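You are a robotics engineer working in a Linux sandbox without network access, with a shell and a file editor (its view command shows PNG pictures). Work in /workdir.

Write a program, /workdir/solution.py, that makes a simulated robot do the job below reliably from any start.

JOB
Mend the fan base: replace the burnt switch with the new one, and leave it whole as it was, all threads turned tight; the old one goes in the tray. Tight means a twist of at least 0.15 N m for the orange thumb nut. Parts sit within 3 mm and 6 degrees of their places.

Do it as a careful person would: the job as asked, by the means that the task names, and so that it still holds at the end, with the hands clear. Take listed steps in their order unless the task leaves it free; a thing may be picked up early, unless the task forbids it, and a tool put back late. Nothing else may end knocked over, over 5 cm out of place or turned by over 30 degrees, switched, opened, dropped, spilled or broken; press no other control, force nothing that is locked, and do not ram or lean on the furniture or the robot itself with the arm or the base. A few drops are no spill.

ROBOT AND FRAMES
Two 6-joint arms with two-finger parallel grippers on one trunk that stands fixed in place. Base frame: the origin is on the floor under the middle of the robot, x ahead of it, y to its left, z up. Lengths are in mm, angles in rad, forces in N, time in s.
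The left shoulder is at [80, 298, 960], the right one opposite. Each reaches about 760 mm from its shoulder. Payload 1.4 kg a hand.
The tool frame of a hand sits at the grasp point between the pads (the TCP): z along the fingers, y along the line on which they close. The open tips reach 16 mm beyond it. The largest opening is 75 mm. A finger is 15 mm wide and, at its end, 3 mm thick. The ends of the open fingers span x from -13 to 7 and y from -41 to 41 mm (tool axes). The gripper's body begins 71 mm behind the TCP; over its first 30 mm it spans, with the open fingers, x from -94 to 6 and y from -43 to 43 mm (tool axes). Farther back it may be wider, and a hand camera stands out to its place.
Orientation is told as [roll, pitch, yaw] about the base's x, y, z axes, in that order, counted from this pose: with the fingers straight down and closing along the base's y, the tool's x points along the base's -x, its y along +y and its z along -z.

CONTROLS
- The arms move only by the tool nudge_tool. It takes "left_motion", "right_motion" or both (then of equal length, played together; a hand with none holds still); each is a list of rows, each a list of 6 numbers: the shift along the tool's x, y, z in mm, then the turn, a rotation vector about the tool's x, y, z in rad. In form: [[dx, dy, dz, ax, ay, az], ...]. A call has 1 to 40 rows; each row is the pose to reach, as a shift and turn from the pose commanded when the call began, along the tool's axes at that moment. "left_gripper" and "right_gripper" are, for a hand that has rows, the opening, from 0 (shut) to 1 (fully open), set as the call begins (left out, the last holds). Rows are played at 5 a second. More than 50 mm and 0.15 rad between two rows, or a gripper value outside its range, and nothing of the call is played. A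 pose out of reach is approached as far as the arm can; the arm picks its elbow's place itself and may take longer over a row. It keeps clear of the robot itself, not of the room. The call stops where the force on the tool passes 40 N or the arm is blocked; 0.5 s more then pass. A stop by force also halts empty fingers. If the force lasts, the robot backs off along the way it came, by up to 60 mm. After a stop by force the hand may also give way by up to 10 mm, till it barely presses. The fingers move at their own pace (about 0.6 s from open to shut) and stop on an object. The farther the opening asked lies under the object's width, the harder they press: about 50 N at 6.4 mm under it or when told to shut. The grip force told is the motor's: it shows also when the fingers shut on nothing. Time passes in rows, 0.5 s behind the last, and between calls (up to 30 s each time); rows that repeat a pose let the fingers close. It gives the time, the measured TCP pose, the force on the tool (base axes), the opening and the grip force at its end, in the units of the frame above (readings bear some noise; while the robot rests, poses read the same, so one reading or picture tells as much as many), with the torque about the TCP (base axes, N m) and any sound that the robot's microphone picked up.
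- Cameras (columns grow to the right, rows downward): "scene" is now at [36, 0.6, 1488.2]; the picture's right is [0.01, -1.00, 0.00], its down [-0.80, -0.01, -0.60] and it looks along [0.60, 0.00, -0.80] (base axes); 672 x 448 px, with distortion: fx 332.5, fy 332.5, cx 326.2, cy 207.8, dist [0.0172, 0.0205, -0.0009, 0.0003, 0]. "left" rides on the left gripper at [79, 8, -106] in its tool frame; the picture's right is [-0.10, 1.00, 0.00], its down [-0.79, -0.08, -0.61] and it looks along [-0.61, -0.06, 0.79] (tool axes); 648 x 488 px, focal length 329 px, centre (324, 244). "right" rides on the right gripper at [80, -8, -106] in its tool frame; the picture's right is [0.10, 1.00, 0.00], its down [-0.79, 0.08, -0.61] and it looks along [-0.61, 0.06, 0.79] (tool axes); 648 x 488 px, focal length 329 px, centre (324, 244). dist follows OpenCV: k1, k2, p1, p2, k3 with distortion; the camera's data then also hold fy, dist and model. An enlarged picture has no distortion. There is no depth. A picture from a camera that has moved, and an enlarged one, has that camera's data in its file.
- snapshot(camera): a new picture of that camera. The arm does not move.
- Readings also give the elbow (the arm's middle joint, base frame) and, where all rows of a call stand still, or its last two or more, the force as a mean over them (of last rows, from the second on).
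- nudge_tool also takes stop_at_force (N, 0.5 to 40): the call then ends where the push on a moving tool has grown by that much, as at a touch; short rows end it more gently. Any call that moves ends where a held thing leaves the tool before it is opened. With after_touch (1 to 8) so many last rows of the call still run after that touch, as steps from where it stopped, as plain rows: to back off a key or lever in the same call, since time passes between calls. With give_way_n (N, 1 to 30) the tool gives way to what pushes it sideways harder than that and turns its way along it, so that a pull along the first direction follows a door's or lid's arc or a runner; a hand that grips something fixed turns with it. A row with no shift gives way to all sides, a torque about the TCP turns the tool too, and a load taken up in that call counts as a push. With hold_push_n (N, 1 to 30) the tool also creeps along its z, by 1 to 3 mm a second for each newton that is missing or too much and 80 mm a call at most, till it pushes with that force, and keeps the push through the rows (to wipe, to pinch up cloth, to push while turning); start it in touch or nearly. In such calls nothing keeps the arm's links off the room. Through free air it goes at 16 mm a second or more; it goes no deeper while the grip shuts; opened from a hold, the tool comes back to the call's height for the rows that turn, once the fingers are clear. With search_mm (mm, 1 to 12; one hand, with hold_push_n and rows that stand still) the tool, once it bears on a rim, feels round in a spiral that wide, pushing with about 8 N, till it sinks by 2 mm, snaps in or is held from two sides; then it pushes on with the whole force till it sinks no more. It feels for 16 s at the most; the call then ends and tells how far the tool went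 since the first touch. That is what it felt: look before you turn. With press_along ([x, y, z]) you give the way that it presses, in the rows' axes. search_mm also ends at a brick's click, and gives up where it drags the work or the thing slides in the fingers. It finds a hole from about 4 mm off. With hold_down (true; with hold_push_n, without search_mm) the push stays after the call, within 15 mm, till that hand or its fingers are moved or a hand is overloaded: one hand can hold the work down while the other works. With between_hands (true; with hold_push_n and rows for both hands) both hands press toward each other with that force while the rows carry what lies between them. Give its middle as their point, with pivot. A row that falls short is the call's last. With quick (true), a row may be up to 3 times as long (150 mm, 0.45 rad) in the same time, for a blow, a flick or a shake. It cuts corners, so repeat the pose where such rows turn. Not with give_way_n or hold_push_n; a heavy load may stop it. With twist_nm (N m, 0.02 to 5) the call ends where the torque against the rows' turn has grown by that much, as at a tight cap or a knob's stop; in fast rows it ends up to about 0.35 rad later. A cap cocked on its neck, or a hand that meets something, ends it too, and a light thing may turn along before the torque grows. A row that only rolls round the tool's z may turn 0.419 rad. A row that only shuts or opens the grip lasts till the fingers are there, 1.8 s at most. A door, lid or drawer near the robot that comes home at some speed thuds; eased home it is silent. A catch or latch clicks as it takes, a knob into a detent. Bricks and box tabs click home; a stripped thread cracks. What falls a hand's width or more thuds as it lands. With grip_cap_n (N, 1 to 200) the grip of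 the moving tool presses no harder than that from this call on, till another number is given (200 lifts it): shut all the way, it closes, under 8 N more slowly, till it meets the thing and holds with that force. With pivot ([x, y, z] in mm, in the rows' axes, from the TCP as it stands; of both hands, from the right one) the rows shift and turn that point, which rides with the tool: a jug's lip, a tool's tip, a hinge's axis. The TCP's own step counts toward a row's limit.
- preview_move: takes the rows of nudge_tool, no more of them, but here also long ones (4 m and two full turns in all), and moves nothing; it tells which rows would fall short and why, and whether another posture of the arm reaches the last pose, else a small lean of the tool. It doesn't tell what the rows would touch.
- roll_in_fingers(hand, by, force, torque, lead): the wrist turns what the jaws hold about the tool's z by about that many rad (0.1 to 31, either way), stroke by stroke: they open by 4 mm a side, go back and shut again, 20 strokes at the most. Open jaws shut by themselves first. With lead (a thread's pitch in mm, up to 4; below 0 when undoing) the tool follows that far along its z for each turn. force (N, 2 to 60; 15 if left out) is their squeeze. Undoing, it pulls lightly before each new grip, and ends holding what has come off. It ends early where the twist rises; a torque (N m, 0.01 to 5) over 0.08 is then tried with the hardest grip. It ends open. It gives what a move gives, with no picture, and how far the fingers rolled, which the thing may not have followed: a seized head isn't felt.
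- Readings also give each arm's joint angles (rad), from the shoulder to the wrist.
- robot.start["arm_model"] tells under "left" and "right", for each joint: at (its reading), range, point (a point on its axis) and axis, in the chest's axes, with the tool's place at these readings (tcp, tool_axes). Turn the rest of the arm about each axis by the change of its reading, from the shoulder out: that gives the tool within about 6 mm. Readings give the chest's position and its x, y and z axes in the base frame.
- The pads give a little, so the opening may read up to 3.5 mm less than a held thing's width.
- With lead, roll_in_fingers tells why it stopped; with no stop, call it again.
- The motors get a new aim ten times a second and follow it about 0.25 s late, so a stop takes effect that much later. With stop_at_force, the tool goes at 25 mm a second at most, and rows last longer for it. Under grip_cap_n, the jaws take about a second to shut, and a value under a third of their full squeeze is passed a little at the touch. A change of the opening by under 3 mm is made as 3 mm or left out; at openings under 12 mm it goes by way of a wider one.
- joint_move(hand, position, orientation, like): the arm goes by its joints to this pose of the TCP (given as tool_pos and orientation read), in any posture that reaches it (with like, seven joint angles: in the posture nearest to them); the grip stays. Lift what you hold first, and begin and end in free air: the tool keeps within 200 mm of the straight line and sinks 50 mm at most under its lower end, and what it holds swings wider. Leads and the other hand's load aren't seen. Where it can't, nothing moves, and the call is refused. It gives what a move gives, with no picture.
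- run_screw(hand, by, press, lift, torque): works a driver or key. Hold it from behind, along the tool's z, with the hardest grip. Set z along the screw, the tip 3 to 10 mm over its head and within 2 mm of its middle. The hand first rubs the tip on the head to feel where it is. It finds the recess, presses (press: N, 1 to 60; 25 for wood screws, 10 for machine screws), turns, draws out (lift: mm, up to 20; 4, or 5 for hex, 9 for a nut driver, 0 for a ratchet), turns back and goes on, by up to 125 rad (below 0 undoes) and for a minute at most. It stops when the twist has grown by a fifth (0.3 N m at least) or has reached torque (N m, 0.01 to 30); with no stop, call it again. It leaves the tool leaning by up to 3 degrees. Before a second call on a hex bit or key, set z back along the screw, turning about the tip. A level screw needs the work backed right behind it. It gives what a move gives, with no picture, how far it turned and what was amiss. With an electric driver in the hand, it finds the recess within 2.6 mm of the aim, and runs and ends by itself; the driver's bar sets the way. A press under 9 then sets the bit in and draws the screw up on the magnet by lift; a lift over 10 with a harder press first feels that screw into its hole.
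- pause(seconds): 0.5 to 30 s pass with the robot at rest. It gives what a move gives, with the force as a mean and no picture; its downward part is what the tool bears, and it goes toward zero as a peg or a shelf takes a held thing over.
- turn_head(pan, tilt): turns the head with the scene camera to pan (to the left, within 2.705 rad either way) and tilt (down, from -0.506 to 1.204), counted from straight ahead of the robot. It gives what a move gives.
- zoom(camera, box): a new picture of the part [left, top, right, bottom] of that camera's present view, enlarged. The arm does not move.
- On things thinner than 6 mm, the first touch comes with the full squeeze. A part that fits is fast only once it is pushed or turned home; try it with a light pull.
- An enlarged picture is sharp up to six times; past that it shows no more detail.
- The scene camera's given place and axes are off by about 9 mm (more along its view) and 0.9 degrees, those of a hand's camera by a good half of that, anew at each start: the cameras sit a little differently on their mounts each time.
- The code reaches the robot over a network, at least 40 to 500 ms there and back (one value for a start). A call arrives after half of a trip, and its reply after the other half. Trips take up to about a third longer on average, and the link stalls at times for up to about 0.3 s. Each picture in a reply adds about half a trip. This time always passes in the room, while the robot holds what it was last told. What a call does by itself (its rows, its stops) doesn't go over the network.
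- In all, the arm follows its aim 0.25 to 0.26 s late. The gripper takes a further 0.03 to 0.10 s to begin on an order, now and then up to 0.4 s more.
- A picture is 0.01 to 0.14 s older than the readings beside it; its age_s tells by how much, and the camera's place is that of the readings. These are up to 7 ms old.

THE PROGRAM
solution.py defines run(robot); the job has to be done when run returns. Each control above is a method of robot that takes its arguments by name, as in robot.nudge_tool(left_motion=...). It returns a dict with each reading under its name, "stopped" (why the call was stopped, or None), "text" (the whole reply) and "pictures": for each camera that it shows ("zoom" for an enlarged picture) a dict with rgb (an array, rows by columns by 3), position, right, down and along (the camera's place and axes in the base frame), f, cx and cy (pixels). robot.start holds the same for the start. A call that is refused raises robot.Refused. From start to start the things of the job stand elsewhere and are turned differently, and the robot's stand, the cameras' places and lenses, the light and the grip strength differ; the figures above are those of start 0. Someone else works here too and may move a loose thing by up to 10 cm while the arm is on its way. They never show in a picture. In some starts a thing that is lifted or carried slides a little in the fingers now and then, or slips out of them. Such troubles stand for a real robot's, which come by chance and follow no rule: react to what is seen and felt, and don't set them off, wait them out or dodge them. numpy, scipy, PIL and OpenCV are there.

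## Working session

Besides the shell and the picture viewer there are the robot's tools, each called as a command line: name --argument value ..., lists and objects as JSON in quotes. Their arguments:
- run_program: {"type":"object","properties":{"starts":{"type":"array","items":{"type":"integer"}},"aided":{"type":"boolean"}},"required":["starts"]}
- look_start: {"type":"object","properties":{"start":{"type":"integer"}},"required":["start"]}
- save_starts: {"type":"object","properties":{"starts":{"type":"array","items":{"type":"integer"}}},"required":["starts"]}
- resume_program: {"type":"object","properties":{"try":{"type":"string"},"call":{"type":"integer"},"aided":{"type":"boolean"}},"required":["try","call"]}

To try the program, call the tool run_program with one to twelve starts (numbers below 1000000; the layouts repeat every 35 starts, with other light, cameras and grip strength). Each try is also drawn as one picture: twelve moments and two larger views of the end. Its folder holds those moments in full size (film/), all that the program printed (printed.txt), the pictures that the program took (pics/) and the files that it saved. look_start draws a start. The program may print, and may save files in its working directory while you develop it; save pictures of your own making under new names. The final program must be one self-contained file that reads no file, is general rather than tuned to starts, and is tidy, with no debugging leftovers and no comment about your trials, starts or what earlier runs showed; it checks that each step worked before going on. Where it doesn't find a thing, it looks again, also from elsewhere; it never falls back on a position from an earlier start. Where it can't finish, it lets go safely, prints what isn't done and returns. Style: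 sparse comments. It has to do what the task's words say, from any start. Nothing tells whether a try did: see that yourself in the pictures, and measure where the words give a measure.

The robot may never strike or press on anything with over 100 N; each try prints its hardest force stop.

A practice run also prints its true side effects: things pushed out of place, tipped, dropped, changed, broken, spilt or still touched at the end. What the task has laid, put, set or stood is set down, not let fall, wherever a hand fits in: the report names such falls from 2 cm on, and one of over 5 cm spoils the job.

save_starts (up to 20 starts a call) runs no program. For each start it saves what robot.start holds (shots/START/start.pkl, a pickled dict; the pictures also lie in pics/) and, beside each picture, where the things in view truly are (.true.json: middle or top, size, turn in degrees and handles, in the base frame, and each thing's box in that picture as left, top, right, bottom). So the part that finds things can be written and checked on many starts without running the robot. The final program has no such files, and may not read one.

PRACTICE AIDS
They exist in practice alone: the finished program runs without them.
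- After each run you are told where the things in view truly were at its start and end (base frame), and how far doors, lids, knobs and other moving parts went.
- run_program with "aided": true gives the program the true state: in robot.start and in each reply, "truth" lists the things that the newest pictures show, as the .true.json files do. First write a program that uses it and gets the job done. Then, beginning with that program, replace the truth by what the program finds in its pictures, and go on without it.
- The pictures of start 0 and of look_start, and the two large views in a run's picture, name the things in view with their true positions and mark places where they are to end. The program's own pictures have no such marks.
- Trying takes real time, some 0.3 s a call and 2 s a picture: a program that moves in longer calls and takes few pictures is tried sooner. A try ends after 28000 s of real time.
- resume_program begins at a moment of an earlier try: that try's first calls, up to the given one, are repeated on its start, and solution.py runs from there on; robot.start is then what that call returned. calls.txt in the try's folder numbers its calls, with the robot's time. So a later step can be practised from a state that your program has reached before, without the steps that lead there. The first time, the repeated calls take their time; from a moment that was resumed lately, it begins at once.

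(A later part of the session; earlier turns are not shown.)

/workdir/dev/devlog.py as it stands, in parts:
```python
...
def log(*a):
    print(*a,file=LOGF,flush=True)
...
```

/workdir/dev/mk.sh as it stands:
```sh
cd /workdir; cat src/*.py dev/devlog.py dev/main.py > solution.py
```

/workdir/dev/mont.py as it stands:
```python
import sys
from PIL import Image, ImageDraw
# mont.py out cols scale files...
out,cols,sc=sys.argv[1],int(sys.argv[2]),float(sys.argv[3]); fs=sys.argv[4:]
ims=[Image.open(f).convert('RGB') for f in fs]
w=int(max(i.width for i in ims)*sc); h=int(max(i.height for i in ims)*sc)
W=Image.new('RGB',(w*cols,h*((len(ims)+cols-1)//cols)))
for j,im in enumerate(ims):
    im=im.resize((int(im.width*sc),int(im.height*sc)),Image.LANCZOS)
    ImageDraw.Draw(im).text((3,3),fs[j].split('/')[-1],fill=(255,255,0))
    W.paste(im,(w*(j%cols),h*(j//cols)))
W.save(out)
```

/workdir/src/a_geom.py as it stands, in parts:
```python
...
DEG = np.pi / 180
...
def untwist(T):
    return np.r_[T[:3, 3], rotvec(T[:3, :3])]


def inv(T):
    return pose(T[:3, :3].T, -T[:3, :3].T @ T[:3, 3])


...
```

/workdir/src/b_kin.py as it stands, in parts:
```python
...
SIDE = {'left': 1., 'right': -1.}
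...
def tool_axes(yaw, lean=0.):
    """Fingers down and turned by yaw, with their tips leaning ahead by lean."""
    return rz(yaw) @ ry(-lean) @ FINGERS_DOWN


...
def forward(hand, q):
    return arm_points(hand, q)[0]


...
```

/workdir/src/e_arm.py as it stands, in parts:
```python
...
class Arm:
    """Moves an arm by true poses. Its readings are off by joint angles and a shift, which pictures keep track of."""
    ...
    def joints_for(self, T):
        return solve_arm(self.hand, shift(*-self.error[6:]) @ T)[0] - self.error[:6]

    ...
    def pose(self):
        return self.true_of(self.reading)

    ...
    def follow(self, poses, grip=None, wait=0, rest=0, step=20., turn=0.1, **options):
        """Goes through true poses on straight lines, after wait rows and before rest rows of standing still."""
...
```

resume_program --try "runs/009_start4" --call 290 --aided true

```text
start 4: the program ran to its end; ended at 732 s after 118 calls; force stops 4, the hardest at 56 N; side effects: fb nut1 on the floor; picture: runs/012_start4/film.png
truly, at the start (base frame, mm): black base cover middle [380.0, 150.0, 838.0], turned -90.0 degrees; new switch middle [375.0, -29.0, 748.0], turned 51.0 degrees; orange thumb nut middle [324.0, 218.0, 828.0], turned -90.0 degrees; orange thumb nut middle [436.0, 82.0, 828.0], turned -90.0 degrees; scrap top [470.0, -150.0, 744.0], turned -90.0 degrees; tray middle [470.0, -150.0, 754.0], turned -90.0 degrees; switch block middle [270.0, -90.0, 745.0], turned -90.0 degrees; leaflet middle [617.0, 256.0, 873.0], turned -81.0 degrees
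truly, at the end (base frame, mm): battery carrier middle [313.0, 151.0, 804.0], turned -104.0 degrees; slim battery middle [203.0, 125.0, 766.0], turned -90.0 degrees; black base cover middle [395.0, 498.0, 762.0], turned -93.0 degrees; new switch middle [375.0, -29.0, 748.0], turned 51.0 degrees; orange thumb nut middle [229.0, 299.0, 748.0], turned 14.0 degrees; burnt switch middle [345.0, -106.0, 751.0], turned -61.0 degrees; scrap top [470.0, -150.0, 744.0], turned -90.0 degrees; tray middle [470.0, -150.0, 754.0], turned -90.0 degrees; leaflet middle [617.0, 256.0, 873.0], turned -81.0 degrees; switch block middle [270.0, -90.0, 745.0], turned -90.0 degrees; bulb housing middle [360.0, -698.0, 781.0], turned -65.0 degrees
```

```bash
cd /workdir; D=$(ls -d runs/* | tail -1); cat $D/log.txt | cut -c1-260 | sed -n 12,200p | sed 's/gNone//; s/  */ /g';  ls $D/pics | grep png | tr '\n' ' '
```

```text
 623.3 l n2 g65 at [-14.6 346.4 62.9] lag [-5.2 -1.4 2.4] [-0.1 0.9 0.2] F [0.7 0.5 2.8] M [-0.03 -0.07 -0.04] w 64.7 0.0 {'stops so far': '2, the hardest at 53 N'}
 625.5 l n8 at [ -2.2 351.1 197.9] lag [-2.1 1.1 -1.1] [-0. 0.4 0.2] F [-0.2 0.7 -1.2] M [ 0.03 -0.04 0.01] w 64.7 0.0 {'stops so far': '2, the hardest at 53 N'}
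 630.8 l n23 g50 at [ -2.9 -2. 149.5] lag [-2.9 -1.9 7.3] [-0.7 0.7 -0.2] F [-0.3 0.3 0.6] M [ 0.02 0.02 -0.04] w 49.6 0.0 {'stops so far': '2, the hardest at 53 N'}
 sight l 0.97 205 change [-0.6 -1.1 -0.2] [-0.07 -0.01 -0.24] at [ -2.7 -3.9 149.3]
 631.8 l n1 at [ -2.9 -0.8 143.6] lag [-4.6 -2.8 7.6] [-1. 0.9 -0.3] F [-0.9 -0.5 1.3] M [-0.01 0.04 0.01] w 49.6 0.0 {'stops so far': '2, the hardest at 53 N'}
 632.6 l n1 at [ -0.8 0.2 141. ] lag [-4.8 -2.4 6.3] [-1.3 1. -0.3] F [-2. 0.8 0.4] M [-0.01 0.01 -0.02] w 49.6 0.0 {'stops so far': '2, the hardest at 53 N'}
 634.0 l n4 at [-3.1 -0.6 95.6] lag [-3.1 -0.6 7.5] [-0.3 0.5 -0.3] F [0.5 0.1 1.1] M [ 0.02 0.03 -0.01] w 49.6 0.2 {'stops so far': '2, the hardest at 53 N'}
 sight l 0.93 172 change [0.6 0.8 0.6] [ 0.1 -0.07 0.06] at [-1.7 -0.7 96. ]
 635.0 l n1 at [-2.3 -0.4 85.7] lag [-4.2 -1.6 8.3] [-0.4 0.9 -0.3] F [-0.3 -0.3 1.1] M [ 0. -0.01 -0.03] w 49.6 0.0 {'stops so far': '2, the hardest at 53 N'}
 635.8 l n1 at [-0.5 -0.3 82.2] lag [-4.2 -1.9 7.8] [-0.7 0.9 -0.2] F [-0.8 0.8 0.9] M [ 0.01 0.03 -0.03] w 49.6 0.1 {'stops so far': '2, the hardest at 53 N'}
 636.6 l n1 at [-0.1 -1. 81.2] lag [-4.2 -2.9 7. ] [-0.9 0.8 -0.2] F [-0.5 -0.2 1.2] M [ 0. 0.07 -0.05] w 49.6 0.1 {'stops so far': '2, the hardest at 53 N'}
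 sight l 0.9 140 change [-0.1 -0.3 -0.1] [-0.09 0.01 -0.05] at [ 0.5 -2.2 81.1]
 638.0 l n2 g0 at [-0.5 -1.1 80.4] lag [-4.5 -2.6 6.3] [-1. 0.8 -0.2] F [-0.7 0.2 3. ] M [-0.03 -0.17 -0.05] w 30.7 55.9 {'grip_cap_n': 200} {'stops so far': '2, the hardest at 53 N'}
 639.4 l n3 at [-1.9 -2.2 86.7] lag [-1.9 -2.2 1.6] [-0.8 0.3 -0. ] F [ 0.4 0.3 -4.9] M [-0.01 -0.04 0.01] w 30.7 56.2 {'stops so far': '2, the hardest at 53 N'}
 640.6 l n3 at [-2.8 -2.7 89.7] lag [-2.8 -2.7 1.6] [-0.9 0.4 -0.1] F [ 0.2 0.2 -4.8] M [ 0.03 -0.04 0. ] w 30.7 56.2 {'stops so far': '2, the hardest at 53 N'}
 641.8 l n3 at [-2.6 -3. 92.8] lag [-2.6 -3. 1.7] [-0.9 0.4 -0.1] F [ 0.3 0. -4.4] M [ 0.01 -0.04 0. ] w 30.7 56.1 {'stops so far': '2, the hardest at 53 N'}
 643.0 l n3 at [-2.4 -3.2 95.9] lag [-2.5 -3.2 1.8] [-0.9 0.4 -0.1] F [ 0.6 -0.3 -4.8] M [ 0.04 -0.04 0. ] w 30.7 56.0 {'stops so far': '2, the hardest at 53 N'}
 644.6 l n5 at [ -2.3 -3. 128.9] lag [-2.3 -2.9 1.8] [-1. 0.4 -0.1] F [ 0.2 -0. -3.7] M [ 0.03 -0.03 0. ] w 23.7 56.2 {'stops so far': '2, the hardest at 53 N'}
 truth [('battery carrier', [378.0, 146.0, 816.0], [116.0, 84.0, 14.0], -90.0, 2, [807.0, 825.0]), ('slim battery', [378.0, 145.0, 840.0], [97.0, 24.0, 52.0], -91.0, 3, [811.0, 868.0])]
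 647.3 l n9 at [-166.7 -32.9 133.2] lag [ 3.3 -3. 6.3] [-0.6 -1. -1.1] F [ 0.2 -1.1 -2.6] M [ 0.01 -0.09 -0.04] w 23.7 55.8 {'stops so far': '2, the hardest at 53 N'}
 649.5 l n6 at [-178. -24.4 58. ] lag [0. 0. 0.] [0. 0. 0.] F [-0.3 -1.5 6.2] M [ 0.13 -0.07 0. ] w 23.7 56.0 {'stopped': 'stopped in row 6 (left hand): the force on the tool passed its limit at 56 N (the readings are from after the stop); the c
 651.1 l n4 at [-177.9 -23.9 58.5] lag [0. 0. 0.] [0. 0. 0.] F [ 0.3 -2.4 5.4] M [ 0.2 -0.07 0. ] w 23.7 56.4 {'stopped': 'stopped in row 3 (left hand): the force on the tool passed its limit at 48 N (the readings are from after the stop); the c
 652.5 l n2 g50 at [-173. -24.4 59.8] lag [ 4.9 -0.6 1.4] [ 0.4 -1.5 -0.3] F [4.4 0.8 0.8] M [-0.19 0.36 0.15] w 49.1 0.0 {'stops so far': '4, the hardest at 56 N'}
 654.5 l n7 at [-170.7 -30.4 171.6] lag [-0.7 -0.4 -0.3] [ 0.5 0. -0. ] F [-0.5 -0.1 -1.3] M [ 0.02 -0.03 0.01] w 49.8 0.0 {'stops so far': '4, the hardest at 56 N'}
 truth [('battery carrier', [313.0, 151.0, 804.0], [116.0, 84.0, 14.0], -104.0, 91, [762.0, 846.0]), ('slim battery', [203.0, 125.0, 766.0], [97.0, 24.0, 52.0], -90.0, 0, [740.0, 792.0])]
 658.4 l n15 g32 at [ -2. -2.9 101.8] lag [-2. 1.1 2.8] [0.7 0.2 0.5] F [-0.6 -0.2 0.6] M [-0.01 0.02 0. ] w 31.7 0.1 {'stops so far': '4, the hardest at 56 N'}
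 sight l 0.7 174 change [-0.5 -0.5 0.2] [ 0.01 0. -0.04] at [ -1.4 -4. 101.9]
 659.5 l n1 at [-0.6 -2.3 99.7] lag [-1.2 2.1 2.8] [0.9 0.2 0.3] F [ 0.7 -0.3 0.5] M [0.06 0. 0.01] w 31.7 0.1 {'stops so far': '4, the hardest at 56 N'}
 660.3 l n1 at [-0.6 -3.6 98.7] lag [-1.7 2.2 2.4] [1.2 0.3 0. ] F [-2.8 1.6 0.1] M [ 0.04 -0.04 -0.01] w 31.7 0.0 {'stops so far': '4, the hardest at 56 N'}
 661.5 l n3 at [-2.9 -2. 67.2] lag [-2.8 2. 3.2] [ 0.7 0.4 -0.2] F [-0.9 0.8 1.7] M [ 0.03 -0.03 -0.06] w 31.7 0.2 {'stops so far': '4, the hardest at 56 N'}
 sight l 0.55 108 change [ 0.5 0.1 -0.2] [ 0.02 -0.07 0.03] at [-1.5 -2.6 67. ]
 662.5 l n1 at [-0.9 -2.9 60.6] lag [-2.6 2.1 3.2] [ 0.9 0.3 -0.2] F [ 0.4 -0.1 1.3] M [ 0. 0.02 -0.04] w 31.7 0.0 {'stops so far': '4, the hardest at 56 N'}
 663.3 l n1 at [-0.4 -3. 58.4] lag [-2.8 2.9 2.3] [ 1.3 0.5 -0.2] F [-1.2 2.1 0.9] M [ 0. -0.01 0. ] w 31.7 0.2 {'stops so far': '4, the hardest at 56 N'}
 664.1 l n1 at [-0.4 -3.9 57.5] lag [-3.2 2.8 0.9] [ 1.2 0.5 -0.2] F [ 1.1 -0.5 0. ] M [ 0.05 -0.02 -0.01] w 31.7 0.0 {'stops so far': '4, the hardest at 56 N'}
 sight l 0.47 85 change [-0.3 0. -0.2] [ 0.09 0.03 -0.09] at [-0.2 -4.4 56.6]
 665.9 l n2 g0 at [-0.7 -4.2 56.8] lag [-3.2 2.5 0.4] [ 1. 0.4 -0.1] F [-1.3 1. 0. ] M [ 0.06 -0.07 -0.04] w 14.9 56.1 {'stops so far': '4, the hardest at 56 N'}
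 667.4 l n3 at [-1.6 -4.4 57.6] lag [-1.6 -0.4 -3.4] [ 0.2 0.1 -0.1] F [ 0.1 0.6 -4.3] M [ 0.04 -0.09 -0.01] w 14.9 55.8 {'stops so far': '4, the hardest at 56 N'}
 668.6 l n3 at [-1.7 -4.3 58.1] lag [-1.7 -0.3 -4.9] [ 0.1 0.1 -0.1] F [-0.5 1.4 -9.6] M [ 0.05 -0.15 -0.04] w 14.9 56.2 {'stops so far': '4, the hardest at 56 N'}
 669.8 l n3 at [-1.7 -4.5 58.4] lag [-1.7 -0.5 -6.5] [ 0.1 0.2 -0.2] F [ 0.1 1.6 -12.3] M [ 0.15 -0.21 -0.1 ] w 14.9 55.9 {'stops so far': '4, the hardest at 56 N'}
 671.1 l n3 at [-1.9 -4.8 65.5] lag [-1.9 -0.8 -1.5] [ 0.1 0.2 -0.2] F [-0. 0.5 -3.4] M [-0.05 -0.04 -0.01] w 14.9 56.1 {'heard': 'pop', 'stops so far': '4, the hardest at 56 N'}
 672.3 l n3 at [-2.4 -4.4 67.1] lag [-2.4 -0.4 -1.9] [ 0.2 0.4 -0.2] F [ 0. -0.2 -1.9] M [-0.05 -0.03 0.07] w 14.9 56.0 {'stops so far': '4, the hardest at 56 N'}
 673.5 l n3 at [-2.5 -4.9 69. ] lag [-2.5 -0.9 -2. ] [ 0.2 0.4 -0.3] F [ 0.5 0.2 -1.5] M [-0.02 -0.01 0. ] w 14.9 55.9 {'stops so far': '4, the hardest at 56 N'}
 674.7 l n3 at [-2. -4.7 71.5] lag [-2. -0.7 -1.5] [ 0.2 0.3 -0.2] F [ 0.5 -0.2 -1.5] M [-0.01 0.03 -0.07] w 14.9 56.0 {'stops so far': '4, the hardest at 56 N'}
 675.9 l n3 at [-2.5 -4.6 73.2] lag [-2.5 -0.6 -1.8] [ 0.2 0.3 -0.2] F [ 0.6 -0.2 -1.6] M [-0.03 -0.04 0. ] w 14.9 55.6 {'stops so far': '4, the hardest at 56 N'}
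 677.1 l n3 at [-2.1 -4.4 75.3] lag [-2.1 -0.4 -1.7] [ 0.2 0.4 -0.2] F [ 0.4 -0.3 -1.6] M [-0.02 -0.03 0. ] w 14.9 56.2 {'stops so far': '4, the hardest at 56 N'}
 678.3 l n3 at [-2. -4.9 77.7] lag [-2. -0.9 -1.3] [ 0.2 0.3 -0.2] F [ 0.9 -0.1 -1.1] M [ 0.01 -0.01 0.03] w 14.9 56.7 {'stops so far': '4, the hardest at 56 N'}
 680.0 l n4 at [ -1.7 -5.4 107.3] lag [-1.7 -1.4 -1.7] [ 0.2 0.3 -0.3] F [ 0.4 -0.2 -0.9] M [ 0. 0. -0.04] w 14.9 56.1 {'stops so far': '4, the hardest at 56 N'}
 sight l 0.7 177 change [ 0.5 0.4 -0.8] [-0.11 0.05 0.18] at [ -0.6 -5.4 106.4]
 truth [('new switch', [375.0, -29.0, 748.0], [34.0, 16.0, 23.0], 51.0, 90, [740.0, 756.0]), ('burnt switch', [380.0, 139.0, 834.0], [34.0, 16.0, 23.0], -90.0, 0, [822.0, 845.0]), ('switch block', [270.0, -90.0, 745.0], [110.0, 50.0, 11.0], -90.0, 0, [740.0,
 681.7 l n2 at [ 0. -5.6 128.4] lag [ 0. -1.7 -1.6] [-0.1 0. -0.2] F [-0.2 -1. -2. ] M [-0.04 -0.02 0.01] w 14.9 56.5 {'stops so far': '4, the hardest at 56 N'}
 684.9 l n13 at [ -34.9 -253.2 127.9] lag [ 0.1 -3.2 0.9] [-0.6 -0. -1.2] F [-2.3 4. -0.2] M [ 0.02 -0.01 -0.02] w 14.9 55.6 {'stops so far': '4, the hardest at 56 N'}
 686.7 l n6 at [ -39.1 -249.8 35.7] lag [-4.1 0.2 2.7] [ 0.5 0.8 -0.5] F [ 0.1 -0.2 1.7] M [-0.01 0.04 0. ] w 14.9 55.7 {'stops so far': '4, the hardest at 56 N'}
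 687.9 l n3 at [ -39.4 -248.9 31.3] lag [-4.4 1.1 1.3] [ 0.5 0.8 -0.5] F [-0.8 1.1 1. ] M [ 0.02 0.04 -0.02] w 14.9 55.7 {'stops so far': '4, the hardest at 56 N'}
 689.2 l n3 at [ -39.5 -249.1 27.9] lag [-4.5 1. 0.8] [ 0.6 0.8 -0.5] F [-2. 2.9 0.6] M [ 0. 0.04 -0.02] w 14.9 55.9 {'stops so far': '4, the hardest at 56 N'}
 690.4 l n3 at [ -39.1 -248.9 26.5] lag [-4.1 1.2 2.4] [ 0.5 0.8 -0.5] F [-0.2 -0.1 4.3] M [0.02 0.01 0.01] w 14.9 56.3 {'stops so far': '4, the hardest at 56 N'}
 691.6 l n3 at [ -39.4 -249.1 26. ] lag [-4.4 1. 4.9] [ 0.6 0.8 -0.5] F [-3. 3.5 6.8] M [ 0. 0.04 -0.01] w 14.9 55.5 {'stops so far': '4, the hardest at 56 N'}
 693.6 l n2 g40 at [ -39.7 -249.9 27.6] lag [-4.7 0.2 6.5] [ 0.5 0.9 -0.6] F [-0.6 0.5 0.4] M [0.02 0. 0.01] w 39.9 0.0 {'stops so far': '4, the hardest at 56 N'}
 695.4 l n6 at [ -37.5 -250.8 82.5] lag [-2.4 -0.8 -4.5] [ 0.3 0.7 -0.5] F [ 0.4 -0.3 -1.4] M [0.03 0.03 0.02] w 39.9 0.0 {'stops so far': '4, the hardest at 56 N'}
 truth [('new switch', [375.0, -29.0, 748.0], [34.0, 16.0, 23.0], 51.0, 90, [740.0, 756.0]), ('burnt switch', [345.0, -106.0, 751.0], [34.0, 16.0, 23.0], -61.0, 0, [740.0, 763.0]), ('switch block', [270.0, -90.0, 745.0], [110.0, 50.0, 11.0], -90.0, 0, [740.0
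 699.5 l n15 g75 at [ -10.5 -178.1 65.1] lag [-5.4 1. -3. ] [0.4 1. 0.4] F [ 2.2 -3. -0.5] M [-0.03 0.04 0.04] w 75.0 0.1 {'stops so far': '4, the hardest at 56 N'}
 702.4 l n10 g75 at [ -7.7 -175.9 64.8] lag [-2.6 3.1 -3.1] [ 1.6 0.5 -0.3] F [ 2.1 -1.6 -0.9] M [ 0.01 0.02 -0.01] w 75.0 0.0 {'stops so far': '4, the hardest at 56 N'}
 705.6 l n11 g75 at [ -9.6 -177.7 64.8] lag [-4.5 1.4 -3.2] [ 1. 1. -0.7] F [ 2. -1.1 -1.4] M [ 0.03 0.05 -0.04] w 75.0 0.1 {'stops so far': '4, the hardest at 56 N'}
 708.7 l n11 g75 at [ -6.8 -181.2 69.4] lag [-1.8 -2.2 1.4] [-0.2 0.1 -0.7] F [-2. 2. 0.2] M [-0.06 0.07 -0.03] w 75.0 0.1 {'stops so far': '4, the hardest at 56 N'}
 711.8 l n11 g75 at [ -5.7 -177.9 66.5] lag [-0.7 1.1 -1.4] [ 1. -0.1 -0.4] F [ 0.9 -0.7 -0.2] M [ 0.03 -0.02 -0.03] w 75.0 0.1 {'stops so far': '4, the hardest at 56 N'}
 713.9 l n6 at [ -5.2 -183.4 182.9] lag [ 0.6 -5. -2.6] [-0.2 -0.4 -0.5] F [ 0.7 -0.2 -1.1] M [-0.07 -0.03 0.02] w 75.0 0.0 {'stops so far': '4, the hardest at 56 N'}
 716.7 l n11 g75 at [ 16.5 -19. 109.4] lag [-3.4 1. -0.5] [1.1 0.6 0.4] F [ 2.8 -1.2 -0.6] M [0.04 0.02 0.03] w 75.0 0.0 {'stops so far': '4, the hardest at 56 N'}
 sight l 0.62 153 change [-2.7 -0.9 0.4] [ 0.01 0.16 -0.06] at [ 14.5 -20.8 109.6]
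 720.6 l n13 g75 at [ 16.7 20.6 119.9] lag [-3.3 0.6 -0. ] [ 1. 0.8 -0.6] F [ 2.4 -0.8 -0.1] M [-0.01 0.01 -0.01] w 75.0 0.0 {'stops so far': '4, the hardest at 56 N'}
 sight l 0.66 186 change [ 2.3 -1.2 0.8] [-0.22 -0.26 -0.16] at [ 19.9 18.9 120.6]
 727.5 l n29 g75 at [ -3.4 -19.2 99.6] lag [-3.4 0.8 -0.3] [1. 0.6 0.5] F [ 2. -1.3 -0.7] M [0. 0.02 0. ] w 75.0 0.1 {'stops so far': '4, the hardest at 56 N'}
 sight l 0.72 170 change [ 0.5 3.3 -0.8] [0.36 0.12 0.35] at [ -1.8 -16.6 98.7]
 730.6 l n10 g75 at [ 19.6 -19.9 121.6] lag [-0.4 0. 1.7] [ 0.7 -0.1 -0.6] F [-2.2 1.4 -0. ] M [ 0.05 -0.04 -0.06] w 75.0 0.1 {'stops so far': '4, the hardest at 56 N'}
 sight l 0.66 186 change [ 0. -2.6 0.9] [-0.09 -0.19 -0.35] at [ 20.5 -23. 122.6]
 truth [('new switch', [375.0, -29.0, 748.0], [34.0, 16.0, 23.0], 51.0, 90, [740.0, 756.0]), ('burnt switch', [345.0, -106.0, 751.0], [34.0, 16.0, 23.0], -61.0, 0, [740.0, 763.0]), ('switch block', [270.0, -90.0, 745.0], [110.0, 50.0, 11.0], -90.0, 0, [740.0
338_left.png 340_left.png 352_left.png 354_left.png 359_left.png 363_left.png 365_left.png 371_left.png 372_scene.png 376_left.png 379_left.png 380_scene.png 382_left.png 386_left.png 390_left.png 391_left.png 392_zoom.png 394_left.png 395_zoom.png 406_left.png 407_zoom.png 409_left.png 410_left.png 411_zoom.png 412_left.png 423_left.png 424_zoom.png 425_left.png 427_left.png 428_zoom.png 430_left.png 431_zoom.png 433_left.png 434_zoom.png 436_left.png 437_zoom.png 439_left.png 440_zoom.png 443_left.png 444_left.png 445_zoom.png 447_left.png 448_left.png 449_zoom.png 452_left.png 453_left.png 454_zoom.png 456_left.png 457_left.png 458_zoom.png 459_left.png 
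```

```bash
cd /workdir && head -12 runs/012_start4/log.txt | cut -c1-520 | sed 's/gNone//; s/  */ /g'; P=runs/012_start4/pics; python3 dev/mont.py dev/a.png 4 0.75 $P/352_left.png $P/365_left.png $P/371_left.png $P/376_left.png $P/395_zoom.png $P/407_zoom.png $P/411_zoom.png $P/424_zoom.png $P/428_zoom.png $P/434_zoom.png $P/440_zoom.png $P/445_zoom.png
```

```text
 605.6 l n20 g60 at [ -4.5 0.2 145.2] lag [-4.5 0.3 0.2] [0.2 0.7 0.1] F [-0.4 0.5 0.5] M [-0.02 0. 0.01] w 60.1 0.1 
 sight l 0.99 192 change [-0.7 1.1 -2.3] [0.23 0.26 0.11] at [ -4.1 0.4 142.9]
 607.0 l n3 at [ -5.5 0.6 105.5] lag [-5.4 0.7 0.5] [ 0.3 0.7 -0. ] F [0.9 0.3 0.6] M [ 0.01 -0.01 0.02] w 60.1 0.0 
 607.8 l n1 at [ -2.7 -0.5 104. ] lag [-7. 0.1 -0.6] [ 0.3 0.7 -0.2] F [-1.6 0.5 -0.5] M [0.04 0.03 0.02] w 60.1 0.0 
 608.6 l n1 at [ 1.9 -0.4 104.5] lag [-4.7 -0.3 -0.9] [0.1 0.5 0.1] F [-2.4 0.9 0. ] M [ 0.02 -0.01 0.01] w 60.1 0.2 
 610.9 l n2 g0 at [ 0.6 0.3 103.9] lag [-6. 0.4 -1.5] [ 0.1 0.8 -0.1] F [-0.9 0.2 0.2] M [ 0.08 -0.04 0.02] w 36.8 33.7 {'grip_cap_n': 40} 
 612.5 l n5 at [ -3.9 -1.2 161.2] lag [-3.9 -1.2 -3.9] [-0.2 0.6 -0.4] F [ 0.2 -0.2 -2.4] M [ 0.03 0.01 -0.01] w 36.8 33.8 
 616.7 l n18 at [ -1.6 350.3 162.9] lag [-1.6 0.3 -2.1] [0.2 0. 0.8] F [-1.4 -1.3 -1.5] M [ 0.02 -0.02 0. ] w 36.8 33.4 
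 618.4 l n8 at [ -4.1 349.2 101.6] lag [0. 0. 0.] [0. 0. 0.] F [0. 0.2 0.3] M [ 0.01 0.02 -0.02] w 5.2 0.0 {'stopped': 'stopped in row 4 (left hand): the held thing left the tool; the commanded pose is now the measured one', 'heard': 'thud', 'stopped in row 4 (left hand)': 'the held thing left the tool; the commanded pose is now the measured one'}
 619.8 l n6 at [ -8.5 348.1 60.8] lag [0. 0. 0.] [0. 0. 0.] F [ 0.7 -1. 2.3] M [ 0. 0.03 -0.02] w 0.0 42.8 {'stopped': 'stopped in row 5 (left hand): the force on the tool passed its limit at 40 N (the readings are from after the stop); the commanded pose is now the measured one', 'stops so far': '1, the hardest at 40 N', 'stopped in row 5 (left hand)': 'the force on the tool passed its limit at 40 N (the readings are from after the stop); the commanded pose is now the measured one'}
 621.9 l n4 at [ -9.4 347.8 60.5] lag [0. 0. 0.] [0. 0. 0.] F [ 0.3 -1.3 6.6] M [-0.05 -0.02 0.03] w 0.0 43.1 {'stopped': 'stopped in row 3 (left hand): the force on the tool passed its limit at 53 N (the readings are from after the stop); the commanded pose is now the measured one', 'stops so far': '2, the hardest at 53 N', 'stopped in row 3 (left hand)': 'the force on the tool passed its limit at 53 N (the readings are from after the stop); the commanded pose is now the measured one'}
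 623.3 l n2 g65 at [-14.6 346.4 62.9] lag [-5.2 -1.4 2.4] [-0.1 0.9 0.2] F [0.7 0.5 2.8] M [-0.03 -0.07 -0.04] w 64.7 0.0 {'stops so far': '2, the hardest at 53 N'}
```

View /workdir/dev/a.png

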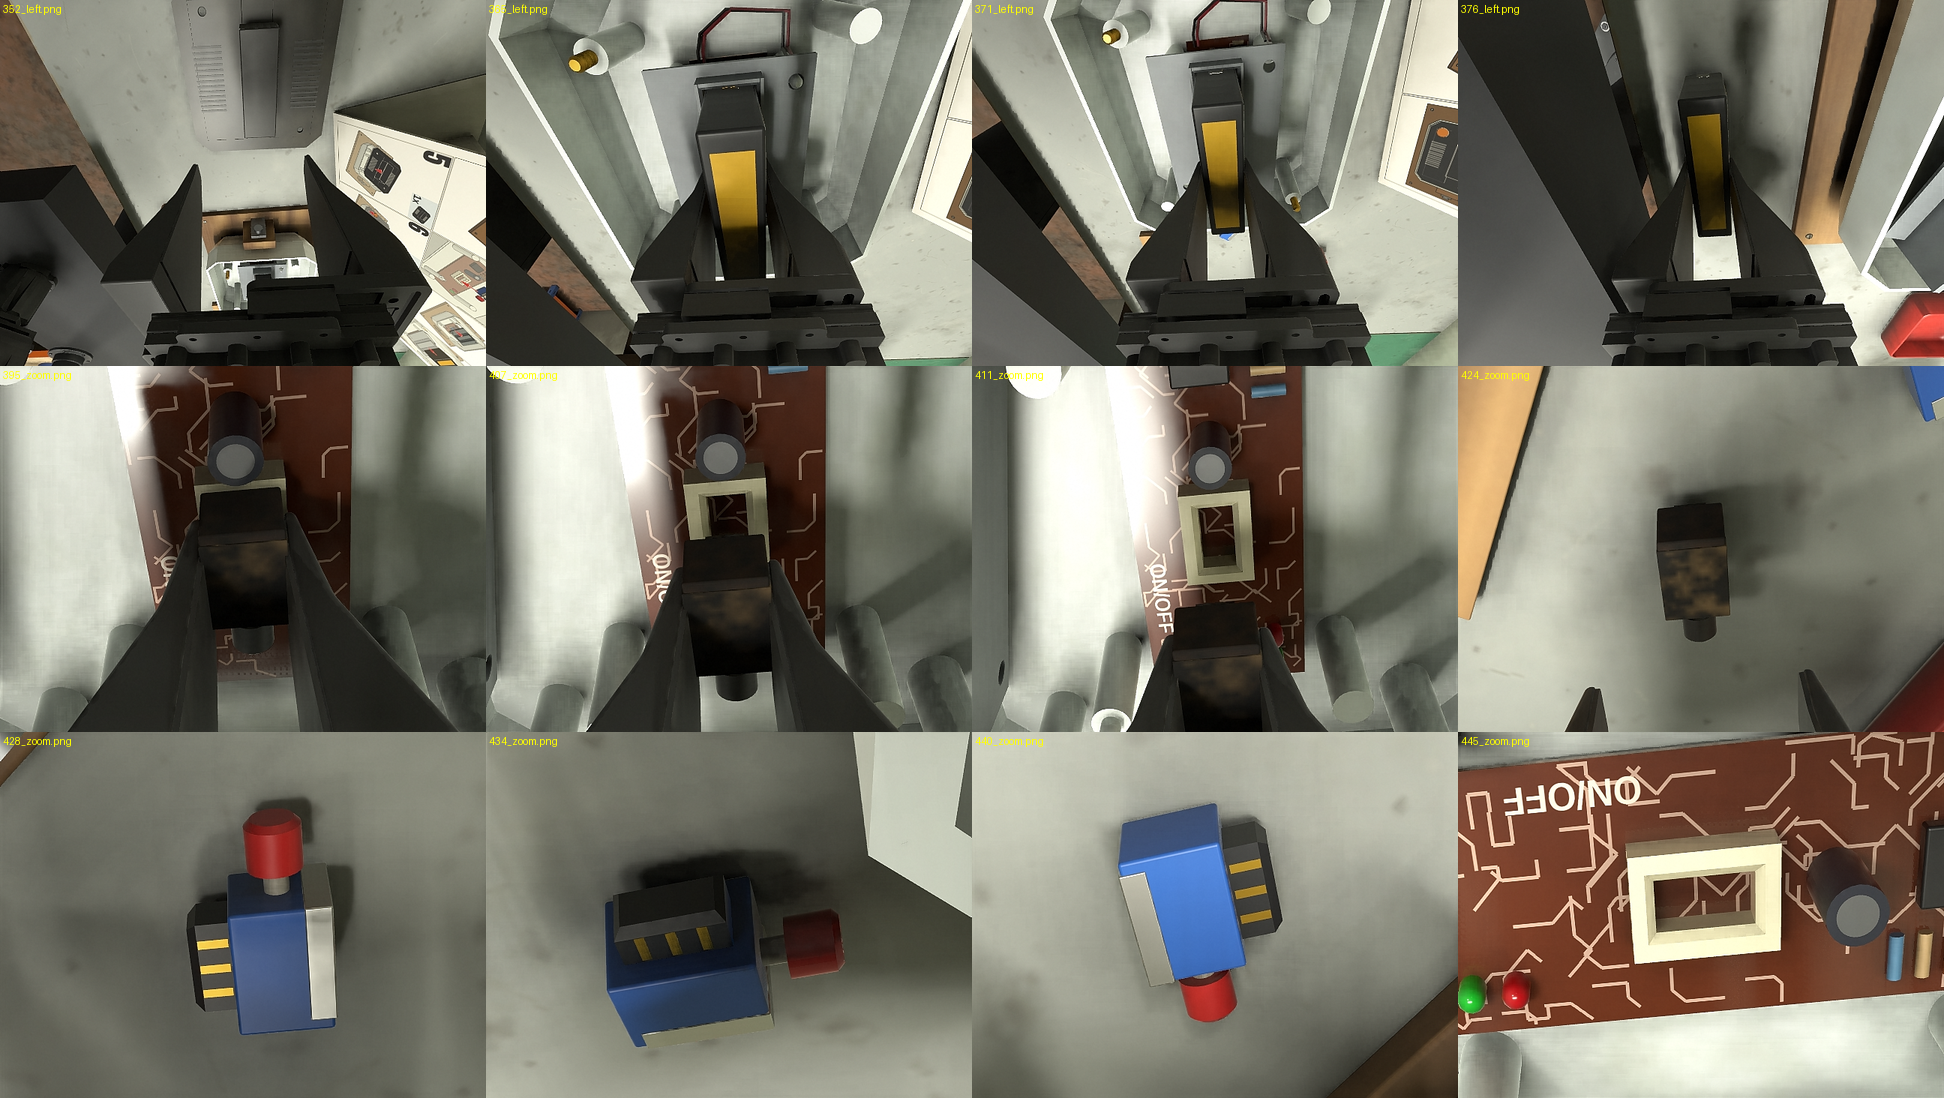

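```bash
cd /workdir
cat > dev/main.py <<'E'
def run(robot):
    arms=[Arm(robot,h) for h in ('left','right')]
    for A in arms:
        s=SIDE[A.hand]
        T=pose(tool_axes(s*45*DEG),[240,s*480,1050])
        q0=A.joints_for(A.pose); q1=A.joints_for(T)
        up=pose(A.pose[:3,:3],np.r_[A.pose[:2,3],1016]); 
        if A.pose[2,3]<1000: up=pose(A.pose[:3,:3],[330,s*300,1016])
        q0=A.joints_for(up)
        A.follow([up]+[forward(A.hand,q0+(q1-q0)*t) for t in np.linspace(0,1,8)[1:]],step=45,turn=.14,rest=2)
    r=robot.snapshot(camera='scene'); log(r.get('truth'))
    import json; json.dump(r.get('truth'),open('truth.json','w'))
    if abs(robot.start['left_tool_pos'][0]-326.6)<0.3:
        A=arms[0]
        def ok(T):
            r=robot.preview_move(left_motion=[untwist(inv(A.cmd)@P).tolist() for P in (pose(T[:3,:3],[330,T[1,3],1000]),pose(T[:3,:3],[330,T[1,3],T[2,3]]),T)])
            return r
        for y in (100,300,560):
          for yaw,lean in ((0,0),(-90,0),(-45,-30)):
            if y==560 and yaw==-90: yaw=90
            for z in (760,820,900):
                r=ok(pose(tool_axes(yaw*DEG,lean*DEG),[100,y,z])); log(y,yaw,lean,z,r['text'].replace('\n',' | ')[:420])
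        log({k:v for k,v in r.items() if k!='pictures'})
E
sh dev/mk.sh
```

```text
(no output)
```

run_program --starts '[0,3,5,7,10,11,15,16,17,18,21,26]' --aided true

```text
start 0: the program ran to its end; ended at 7 s after 30 calls; force stops 0; side effects: none; picture: runs/013_start0/film.png
truly, at the start (base frame, mm): black base cover middle [530.0, 150.0, 838.0], turned -90.0 degrees; new switch middle [526.0, -195.0, 748.0], turned 176.0 degrees; orange thumb nut middle [474.0, 218.0, 828.0], turned -90.0 degrees; orange thumb nut middle [586.0, 82.0, 828.0], turned -90.0 degrees; scrap top [550.0, -104.0, 744.0], turned -175.0 degrees; switch block middle [420.0, -90.0, 745.0], turned -90.0 degrees; tray middle [550.0, -104.0, 754.0], turned -175.0 degrees
truly, at the end (base frame, mm): black base cover middle [530.0, 150.0, 838.0], turned -90.0 degrees; new switch middle [526.0, -195.0, 748.0], turned 176.0 degrees; orange thumb nut middle [474.0, 218.0, 828.0], turned -90.0 degrees; orange thumb nut middle [586.0, 82.0, 828.0], turned -90.0 degrees; scrap top [550.0, -104.0, 744.0], turned -175.0 degrees; switch block middle [420.0, -90.0, 745.0], turned -90.0 degrees; tray middle [550.0, -104.0, 754.0], turned -175.0 degrees

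start 3: the program ran to its end; ended at 4 s after 3 calls; force stops 0; side effects: none; picture: runs/013_start3/film.png
truly, at the start (base frame, mm): black base cover middle [480.0, 200.0, 838.0], turned -90.0 degrees; new switch middle [398.0, 57.0, 752.0], turned 0.0 degrees; orange thumb nut middle [424.0, 268.0, 828.0], turned -90.0 degrees; orange thumb nut middle [536.0, 132.0, 828.0], turned -90.0 degrees; scrap top [510.0, -36.0, 744.0], turned 153.0 degrees; switch block middle [370.0, -40.0, 745.0], turned -90.0 degrees; tray middle [510.0, -36.0, 754.0], turned 153.0 degrees
truly, at the end (base frame, mm): black base cover middle [480.0, 200.0, 838.0], turned -90.0 degrees; new switch middle [398.0, 57.0, 752.0], turned 0.0 degrees; orange thumb nut middle [424.0, 268.0, 828.0], turned -90.0 degrees; orange thumb nut middle [536.0, 132.0, 828.0], turned -90.0 degrees; scrap top [510.0, -36.0, 744.0], turned 153.0 degrees; switch block middle [370.0, -40.0, 745.0], turned -90.0 degrees; tray middle [510.0, -36.0, 754.0], turned 153.0 degrees

start 5: the program ran to its end; ended at 4 s after 3 calls; force stops 0; side effects: none; picture: runs/013_start5/film.png
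truly, at the start (base frame, mm): black base cover middle [410.0, -127.0, 838.0], turned -135.0 degrees; new switch middle [193.0, -272.0, 748.0], turned -147.0 degrees; orange thumb nut middle [419.0, -40.0, 828.0], turned -135.0 degrees; orange thumb nut middle [402.0, -215.0, 828.0], turned -135.0 degrees; scrap top [258.0, -323.0, 744.0], turned -128.0 degrees; tray middle [258.0, -323.0, 754.0], turned -128.0 degrees; switch block middle [163.0, -219.0, 745.0], turned -135.0 degrees; leaflet middle [589.0, -303.0, 873.0], turned -128.0 degrees
truly, at the end (base frame, mm): black base cover middle [410.0, -127.0, 838.0], turned -135.0 degrees; new switch middle [193.0, -272.0, 748.0], turned -147.0 degrees; orange thumb nut middle [419.0, -40.0, 828.0], turned -135.0 degrees; orange thumb nut middle [402.0, -215.0, 828.0], turned -135.0 degrees; scrap top [258.0, -323.0, 744.0], turned -128.0 degrees; tray middle [258.0, -323.0, 754.0], turned -128.0 degrees; switch block middle [163.0, -219.0, 745.0], turned -135.0 degrees; leaflet middle [589.0, -303.0, 873.0], turned -128.0 degrees

start 7: the program ran to its end; ended at 4 s after 3 calls; force stops 0; side effects: none; picture: runs/013_start7/film.png
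truly, at the start (base frame, mm): black base cover middle [480.0, 150.0, 838.0], turned -90.0 degrees; orange thumb nut middle [424.0, 218.0, 828.0], turned -90.0 degrees; orange thumb nut middle [536.0, 82.0, 828.0], turned -90.0 degrees; scrap top [477.0, -85.0, 744.0], turned -106.0 degrees; switch block middle [370.0, -90.0, 745.0], turned -90.0 degrees; tray middle [477.0, -85.0, 754.0], turned -106.0 degrees
truly, at the end (base frame, mm): black base cover middle [480.0, 150.0, 838.0], turned -90.0 degrees; new switch middle [597.0, 115.0, 748.0], turned 90.0 degrees; orange thumb nut middle [424.0, 218.0, 828.0], turned -90.0 degrees; orange thumb nut middle [536.0, 82.0, 828.0], turned -90.0 degrees; scrap top [477.0, -85.0, 744.0], turned -106.0 degrees; switch block middle [370.0, -90.0, 745.0], turned -90.0 degrees; tray middle [477.0, -85.0, 754.0], turned -106.0 degrees

start 10: the program ran to its end; ended at 5 s after 3 calls; force stops 0; side effects: none; picture: runs/013_start10/film.png
truly, at the start (base frame, mm): black base cover middle [530.0, 100.0, 838.0], turned -90.0 degrees; new switch middle [340.0, 9.0, 748.0], turned 88.0 degrees; orange thumb nut middle [474.0, 168.0, 828.0], turned -90.0 degrees; orange thumb nut middle [586.0, 32.0, 828.0], turned -90.0 degrees; scrap top [539.0, -139.0, 744.0], turned -134.0 degrees; switch block middle [420.0, -140.0, 745.0], turned -90.0 degrees; tray middle [539.0, -139.0, 754.0], turned -134.0 degrees
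truly, at the end (base frame, mm): black base cover middle [530.0, 100.0, 838.0], turned -90.0 degrees; new switch middle [340.0, 9.0, 748.0], turned 88.0 degrees; orange thumb nut middle [474.0, 168.0, 828.0], turned -90.0 degrees; orange thumb nut middle [586.0, 32.0, 828.0], turned -90.0 degrees; scrap top [539.0, -139.0, 744.0], turned -134.0 degrees; switch block middle [420.0, -140.0, 745.0], turned -90.0 degrees; tray middle [539.0, -139.0, 754.0], turned -134.0 degrees

start 11: the program ran to its end; ended at 4 s after 3 calls; force stops 0; side effects: none; picture: runs/013_start11/film.png
truly, at the start (base frame, mm): black base cover middle [445.0, -163.0, 838.0], turned -135.0 degrees; new switch middle [225.0, -146.0, 748.0], turned -124.0 degrees; orange thumb nut middle [454.0, -75.0, 828.0], turned -135.0 degrees; orange thumb nut middle [437.0, -250.0, 828.0], turned -135.0 degrees; scrap top [315.0, -333.0, 744.0], turned -86.0 degrees; tray middle [315.0, -333.0, 754.0], turned -86.0 degrees; switch block middle [198.0, -255.0, 745.0], turned -135.0 degrees; leaflet middle [676.0, -411.0, 873.0], turned -134.0 degrees
truly, at the end (base frame, mm): black base cover middle [445.0, -163.0, 838.0], turned -135.0 degrees; new switch middle [225.0, -146.0, 748.0], turned -124.0 degrees; orange thumb nut middle [454.0, -75.0, 828.0], turned -135.0 degrees; orange thumb nut middle [437.0, -250.0, 828.0], turned -135.0 degrees; scrap top [315.0, -333.0, 744.0], turned -86.0 degrees; tray middle [315.0, -333.0, 754.0], turned -86.0 degrees; switch block middle [198.0, -255.0, 745.0], turned -135.0 degrees; leaflet middle [676.0, -411.0, 873.0], turned -134.0 degrees

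start 15: the program ran to its end; ended at 5 s after 3 calls; force stops 0; side effects: none; picture: runs/013_start15/film.png
truly, at the start (base frame, mm): black base cover middle [380.0, 100.0, 838.0], turned -90.0 degrees; new switch middle [212.0, 95.0, 748.0], turned 142.0 degrees; orange thumb nut middle [324.0, 168.0, 828.0], turned -90.0 degrees; orange thumb nut middle [436.0, 32.0, 828.0], turned -90.0 degrees; scrap top [362.0, -181.0, 744.0], turned 84.0 degrees; switch block middle [270.0, -140.0, 745.0], turned -90.0 degrees; tray middle [362.0, -181.0, 754.0], turned 84.0 degrees; leaflet middle [685.0, 20.0, 873.0], turned -99.0 degrees
truly, at the end (base frame, mm): black base cover middle [380.0, 100.0, 838.0], turned -90.0 degrees; new switch middle [212.0, 95.0, 748.0], turned 142.0 degrees; orange thumb nut middle [324.0, 168.0, 828.0], turned -90.0 degrees; orange thumb nut middle [436.0, 32.0, 828.0], turned -90.0 degrees; scrap top [362.0, -181.0, 744.0], turned 84.0 degrees; tray middle [362.0, -181.0, 754.0], turned 84.0 degrees; switch block middle [270.0, -140.0, 745.0], turned -90.0 degrees

start 16: the program ran to its end; ended at 4 s after 3 calls; force stops 0; side effects: none; picture: runs/013_start16/film.png
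truly, at the start (base frame, mm): black base cover middle [375.0, -163.0, 838.0], turned -135.0 degrees; new switch middle [258.0, -300.0, 748.0], turned 135.0 degrees; orange thumb nut middle [383.0, -75.0, 828.0], turned -135.0 degrees; orange thumb nut middle [366.0, -250.0, 828.0], turned -135.0 degrees; scrap top [226.0, -438.0, 744.0], turned -135.0 degrees; tray middle [226.0, -438.0, 754.0], turned -135.0 degrees; leaflet middle [644.0, -320.0, 873.0], turned -134.0 degrees
truly, at the end (base frame, mm): black base cover middle [375.0, -163.0, 838.0], turned -135.0 degrees; new switch middle [258.0, -300.0, 748.0], turned 135.0 degrees; orange thumb nut middle [383.0, -75.0, 828.0], turned -135.0 degrees; orange thumb nut middle [366.0, -250.0, 828.0], turned -135.0 degrees; scrap top [226.0, -438.0, 744.0], turned -135.0 degrees; tray middle [226.0, -438.0, 754.0], turned -135.0 degrees; leaflet middle [644.0, -320.0, 873.0], turned -134.0 degrees

start 17: the program ran to its end; ended at 6 s after 3 calls; force stops 0; side effects: none; picture: runs/013_start17/film.png
truly, at the start (base frame, mm): black base cover middle [430.0, 100.0, 838.0], turned -90.0 degrees; new switch middle [311.0, -256.0, 753.0], turned -3.0 degrees; orange thumb nut middle [374.0, 168.0, 828.0], turned -90.0 degrees; orange thumb nut middle [486.0, 32.0, 828.0], turned -90.0 degrees; scrap top [472.0, -112.0, 744.0], turned -145.0 degrees; switch block middle [344.0, -229.0, 745.0], turned -91.0 degrees; tray middle [472.0, -112.0, 754.0], turned -145.0 degrees
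truly, at the end (base frame, mm): black base cover middle [430.0, 100.0, 838.0], turned -90.0 degrees; new switch middle [311.0, -256.0, 753.0], turned -3.0 degrees; orange thumb nut middle [374.0, 168.0, 828.0], turned -90.0 degrees; orange thumb nut middle [486.0, 32.0, 828.0], turned -90.0 degrees; scrap top [472.0, -112.0, 744.0], turned -145.0 degrees; switch block middle [344.0, -229.0, 745.0], turned -91.0 degrees; tray middle [472.0, -112.0, 754.0], turned -145.0 degrees

start 18: the program ran to its end; ended at 5 s after 3 calls; force stops 0; side effects: none; picture: runs/013_start18/film.png
truly, at the start (base frame, mm): black base cover middle [480.0, 50.0, 838.0], turned -90.0 degrees; new switch middle [571.0, -133.0, 748.0], turned -83.0 degrees; orange thumb nut middle [424.0, 118.0, 828.0], turned -90.0 degrees; orange thumb nut middle [536.0, -18.0, 828.0], turned -90.0 degrees; scrap top [570.0, -250.0, 744.0], turned -90.0 degrees; switch block middle [370.0, -190.0, 745.0], turned -90.0 degrees; tray middle [570.0, -250.0, 754.0], turned -90.0 degrees; leaflet middle [698.0, 175.0, 873.0], turned -90.0 degrees
truly, at the end (base frame, mm): black base cover middle [480.0, 50.0, 838.0], turned -90.0 degrees; new switch middle [571.0, -133.0, 748.0], turned -83.0 degrees; orange thumb nut middle [424.0, 118.0, 828.0], turned -90.0 degrees; orange thumb nut middle [536.0, -18.0, 828.0], turned -90.0 degrees; scrap top [570.0, -250.0, 744.0], turned -90.0 degrees; switch block middle [370.0, -190.0, 745.0], turned -90.0 degrees; tray middle [570.0, -250.0, 754.0], turned -90.0 degrees; leaflet middle [698.0, 175.0, 873.0], turned -90.0 degrees

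start 21: the program ran to its end; ended at 4 s after 3 calls; force stops 0; side effects: none; picture: runs/013_start21/film.png
truly, at the start (base frame, mm): black base cover middle [530.0, 250.0, 838.0], turned -90.0 degrees; new switch middle [481.0, -10.0, 748.0], turned 121.0 degrees; orange thumb nut middle [474.0, 318.0, 828.0], turned -90.0 degrees; orange thumb nut middle [586.0, 182.0, 828.0], turned -90.0 degrees; scrap top [620.0, -50.0, 744.0], turned -90.0 degrees; bulb housing middle [510.0, -598.0, 781.0], turned -65.0 degrees; switch block middle [420.0, 10.0, 745.0], turned -90.0 degrees; tray middle [620.0, -50.0, 754.0], turned -90.0 degrees; housing board middle [510.0, -680.0, 751.0], turned -90.0 degrees
truly, at the end (base frame, mm): black base cover middle [530.0, 250.0, 838.0], turned -90.0 degrees; new switch middle [481.0, -10.0, 748.0], turned 121.0 degrees; orange thumb nut middle [474.0, 318.0, 828.0], turned -90.0 degrees; orange thumb nut middle [586.0, 182.0, 828.0], turned -90.0 degrees; scrap top [620.0, -50.0, 744.0], turned -90.0 degrees; bulb housing middle [510.0, -598.0, 781.0], turned -65.0 degrees; bulb housing middle [510.0, -680.0, 781.0], turned -105.0 degrees; housing board middle [510.0, -680.0, 751.0], turned -90.0 degrees

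start 26: the program ran to its end; ended at 4 s after 3 calls; force stops 0; side effects: none; picture: runs/013_start26/film.png
truly, at the start (base frame, mm): black base cover middle [410.0, -127.0, 838.0], turned -135.0 degrees; new switch middle [242.0, -56.0, 748.0], turned -172.0 degrees; orange thumb nut middle [419.0, -40.0, 828.0], turned -135.0 degrees; orange thumb nut middle [402.0, -215.0, 828.0], turned -135.0 degrees; scrap top [262.0, -403.0, 744.0], turned -135.0 degrees; tray middle [262.0, -403.0, 754.0], turned -135.0 degrees; switch block middle [163.0, -219.0, 745.0], turned -135.0 degrees; leaflet middle [577.0, -375.0, 873.0], turned -141.0 degrees
truly, at the end (base frame, mm): black base cover middle [410.0, -127.0, 838.0], turned -135.0 degrees; new switch middle [242.0, -56.0, 748.0], turned -172.0 degrees; orange thumb nut middle [419.0, -40.0, 828.0], turned -135.0 degrees; orange thumb nut middle [402.0, -215.0, 828.0], turned -135.0 degrees; scrap top [262.0, -403.0, 744.0], turned -135.0 degrees; tray middle [262.0, -403.0, 754.0], turned -135.0 degrees; leaflet middle [577.0, -375.0, 873.0], turned -141.0 degrees; switch block middle [163.0, -219.0, 745.0], turned -135.0 degrees
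```

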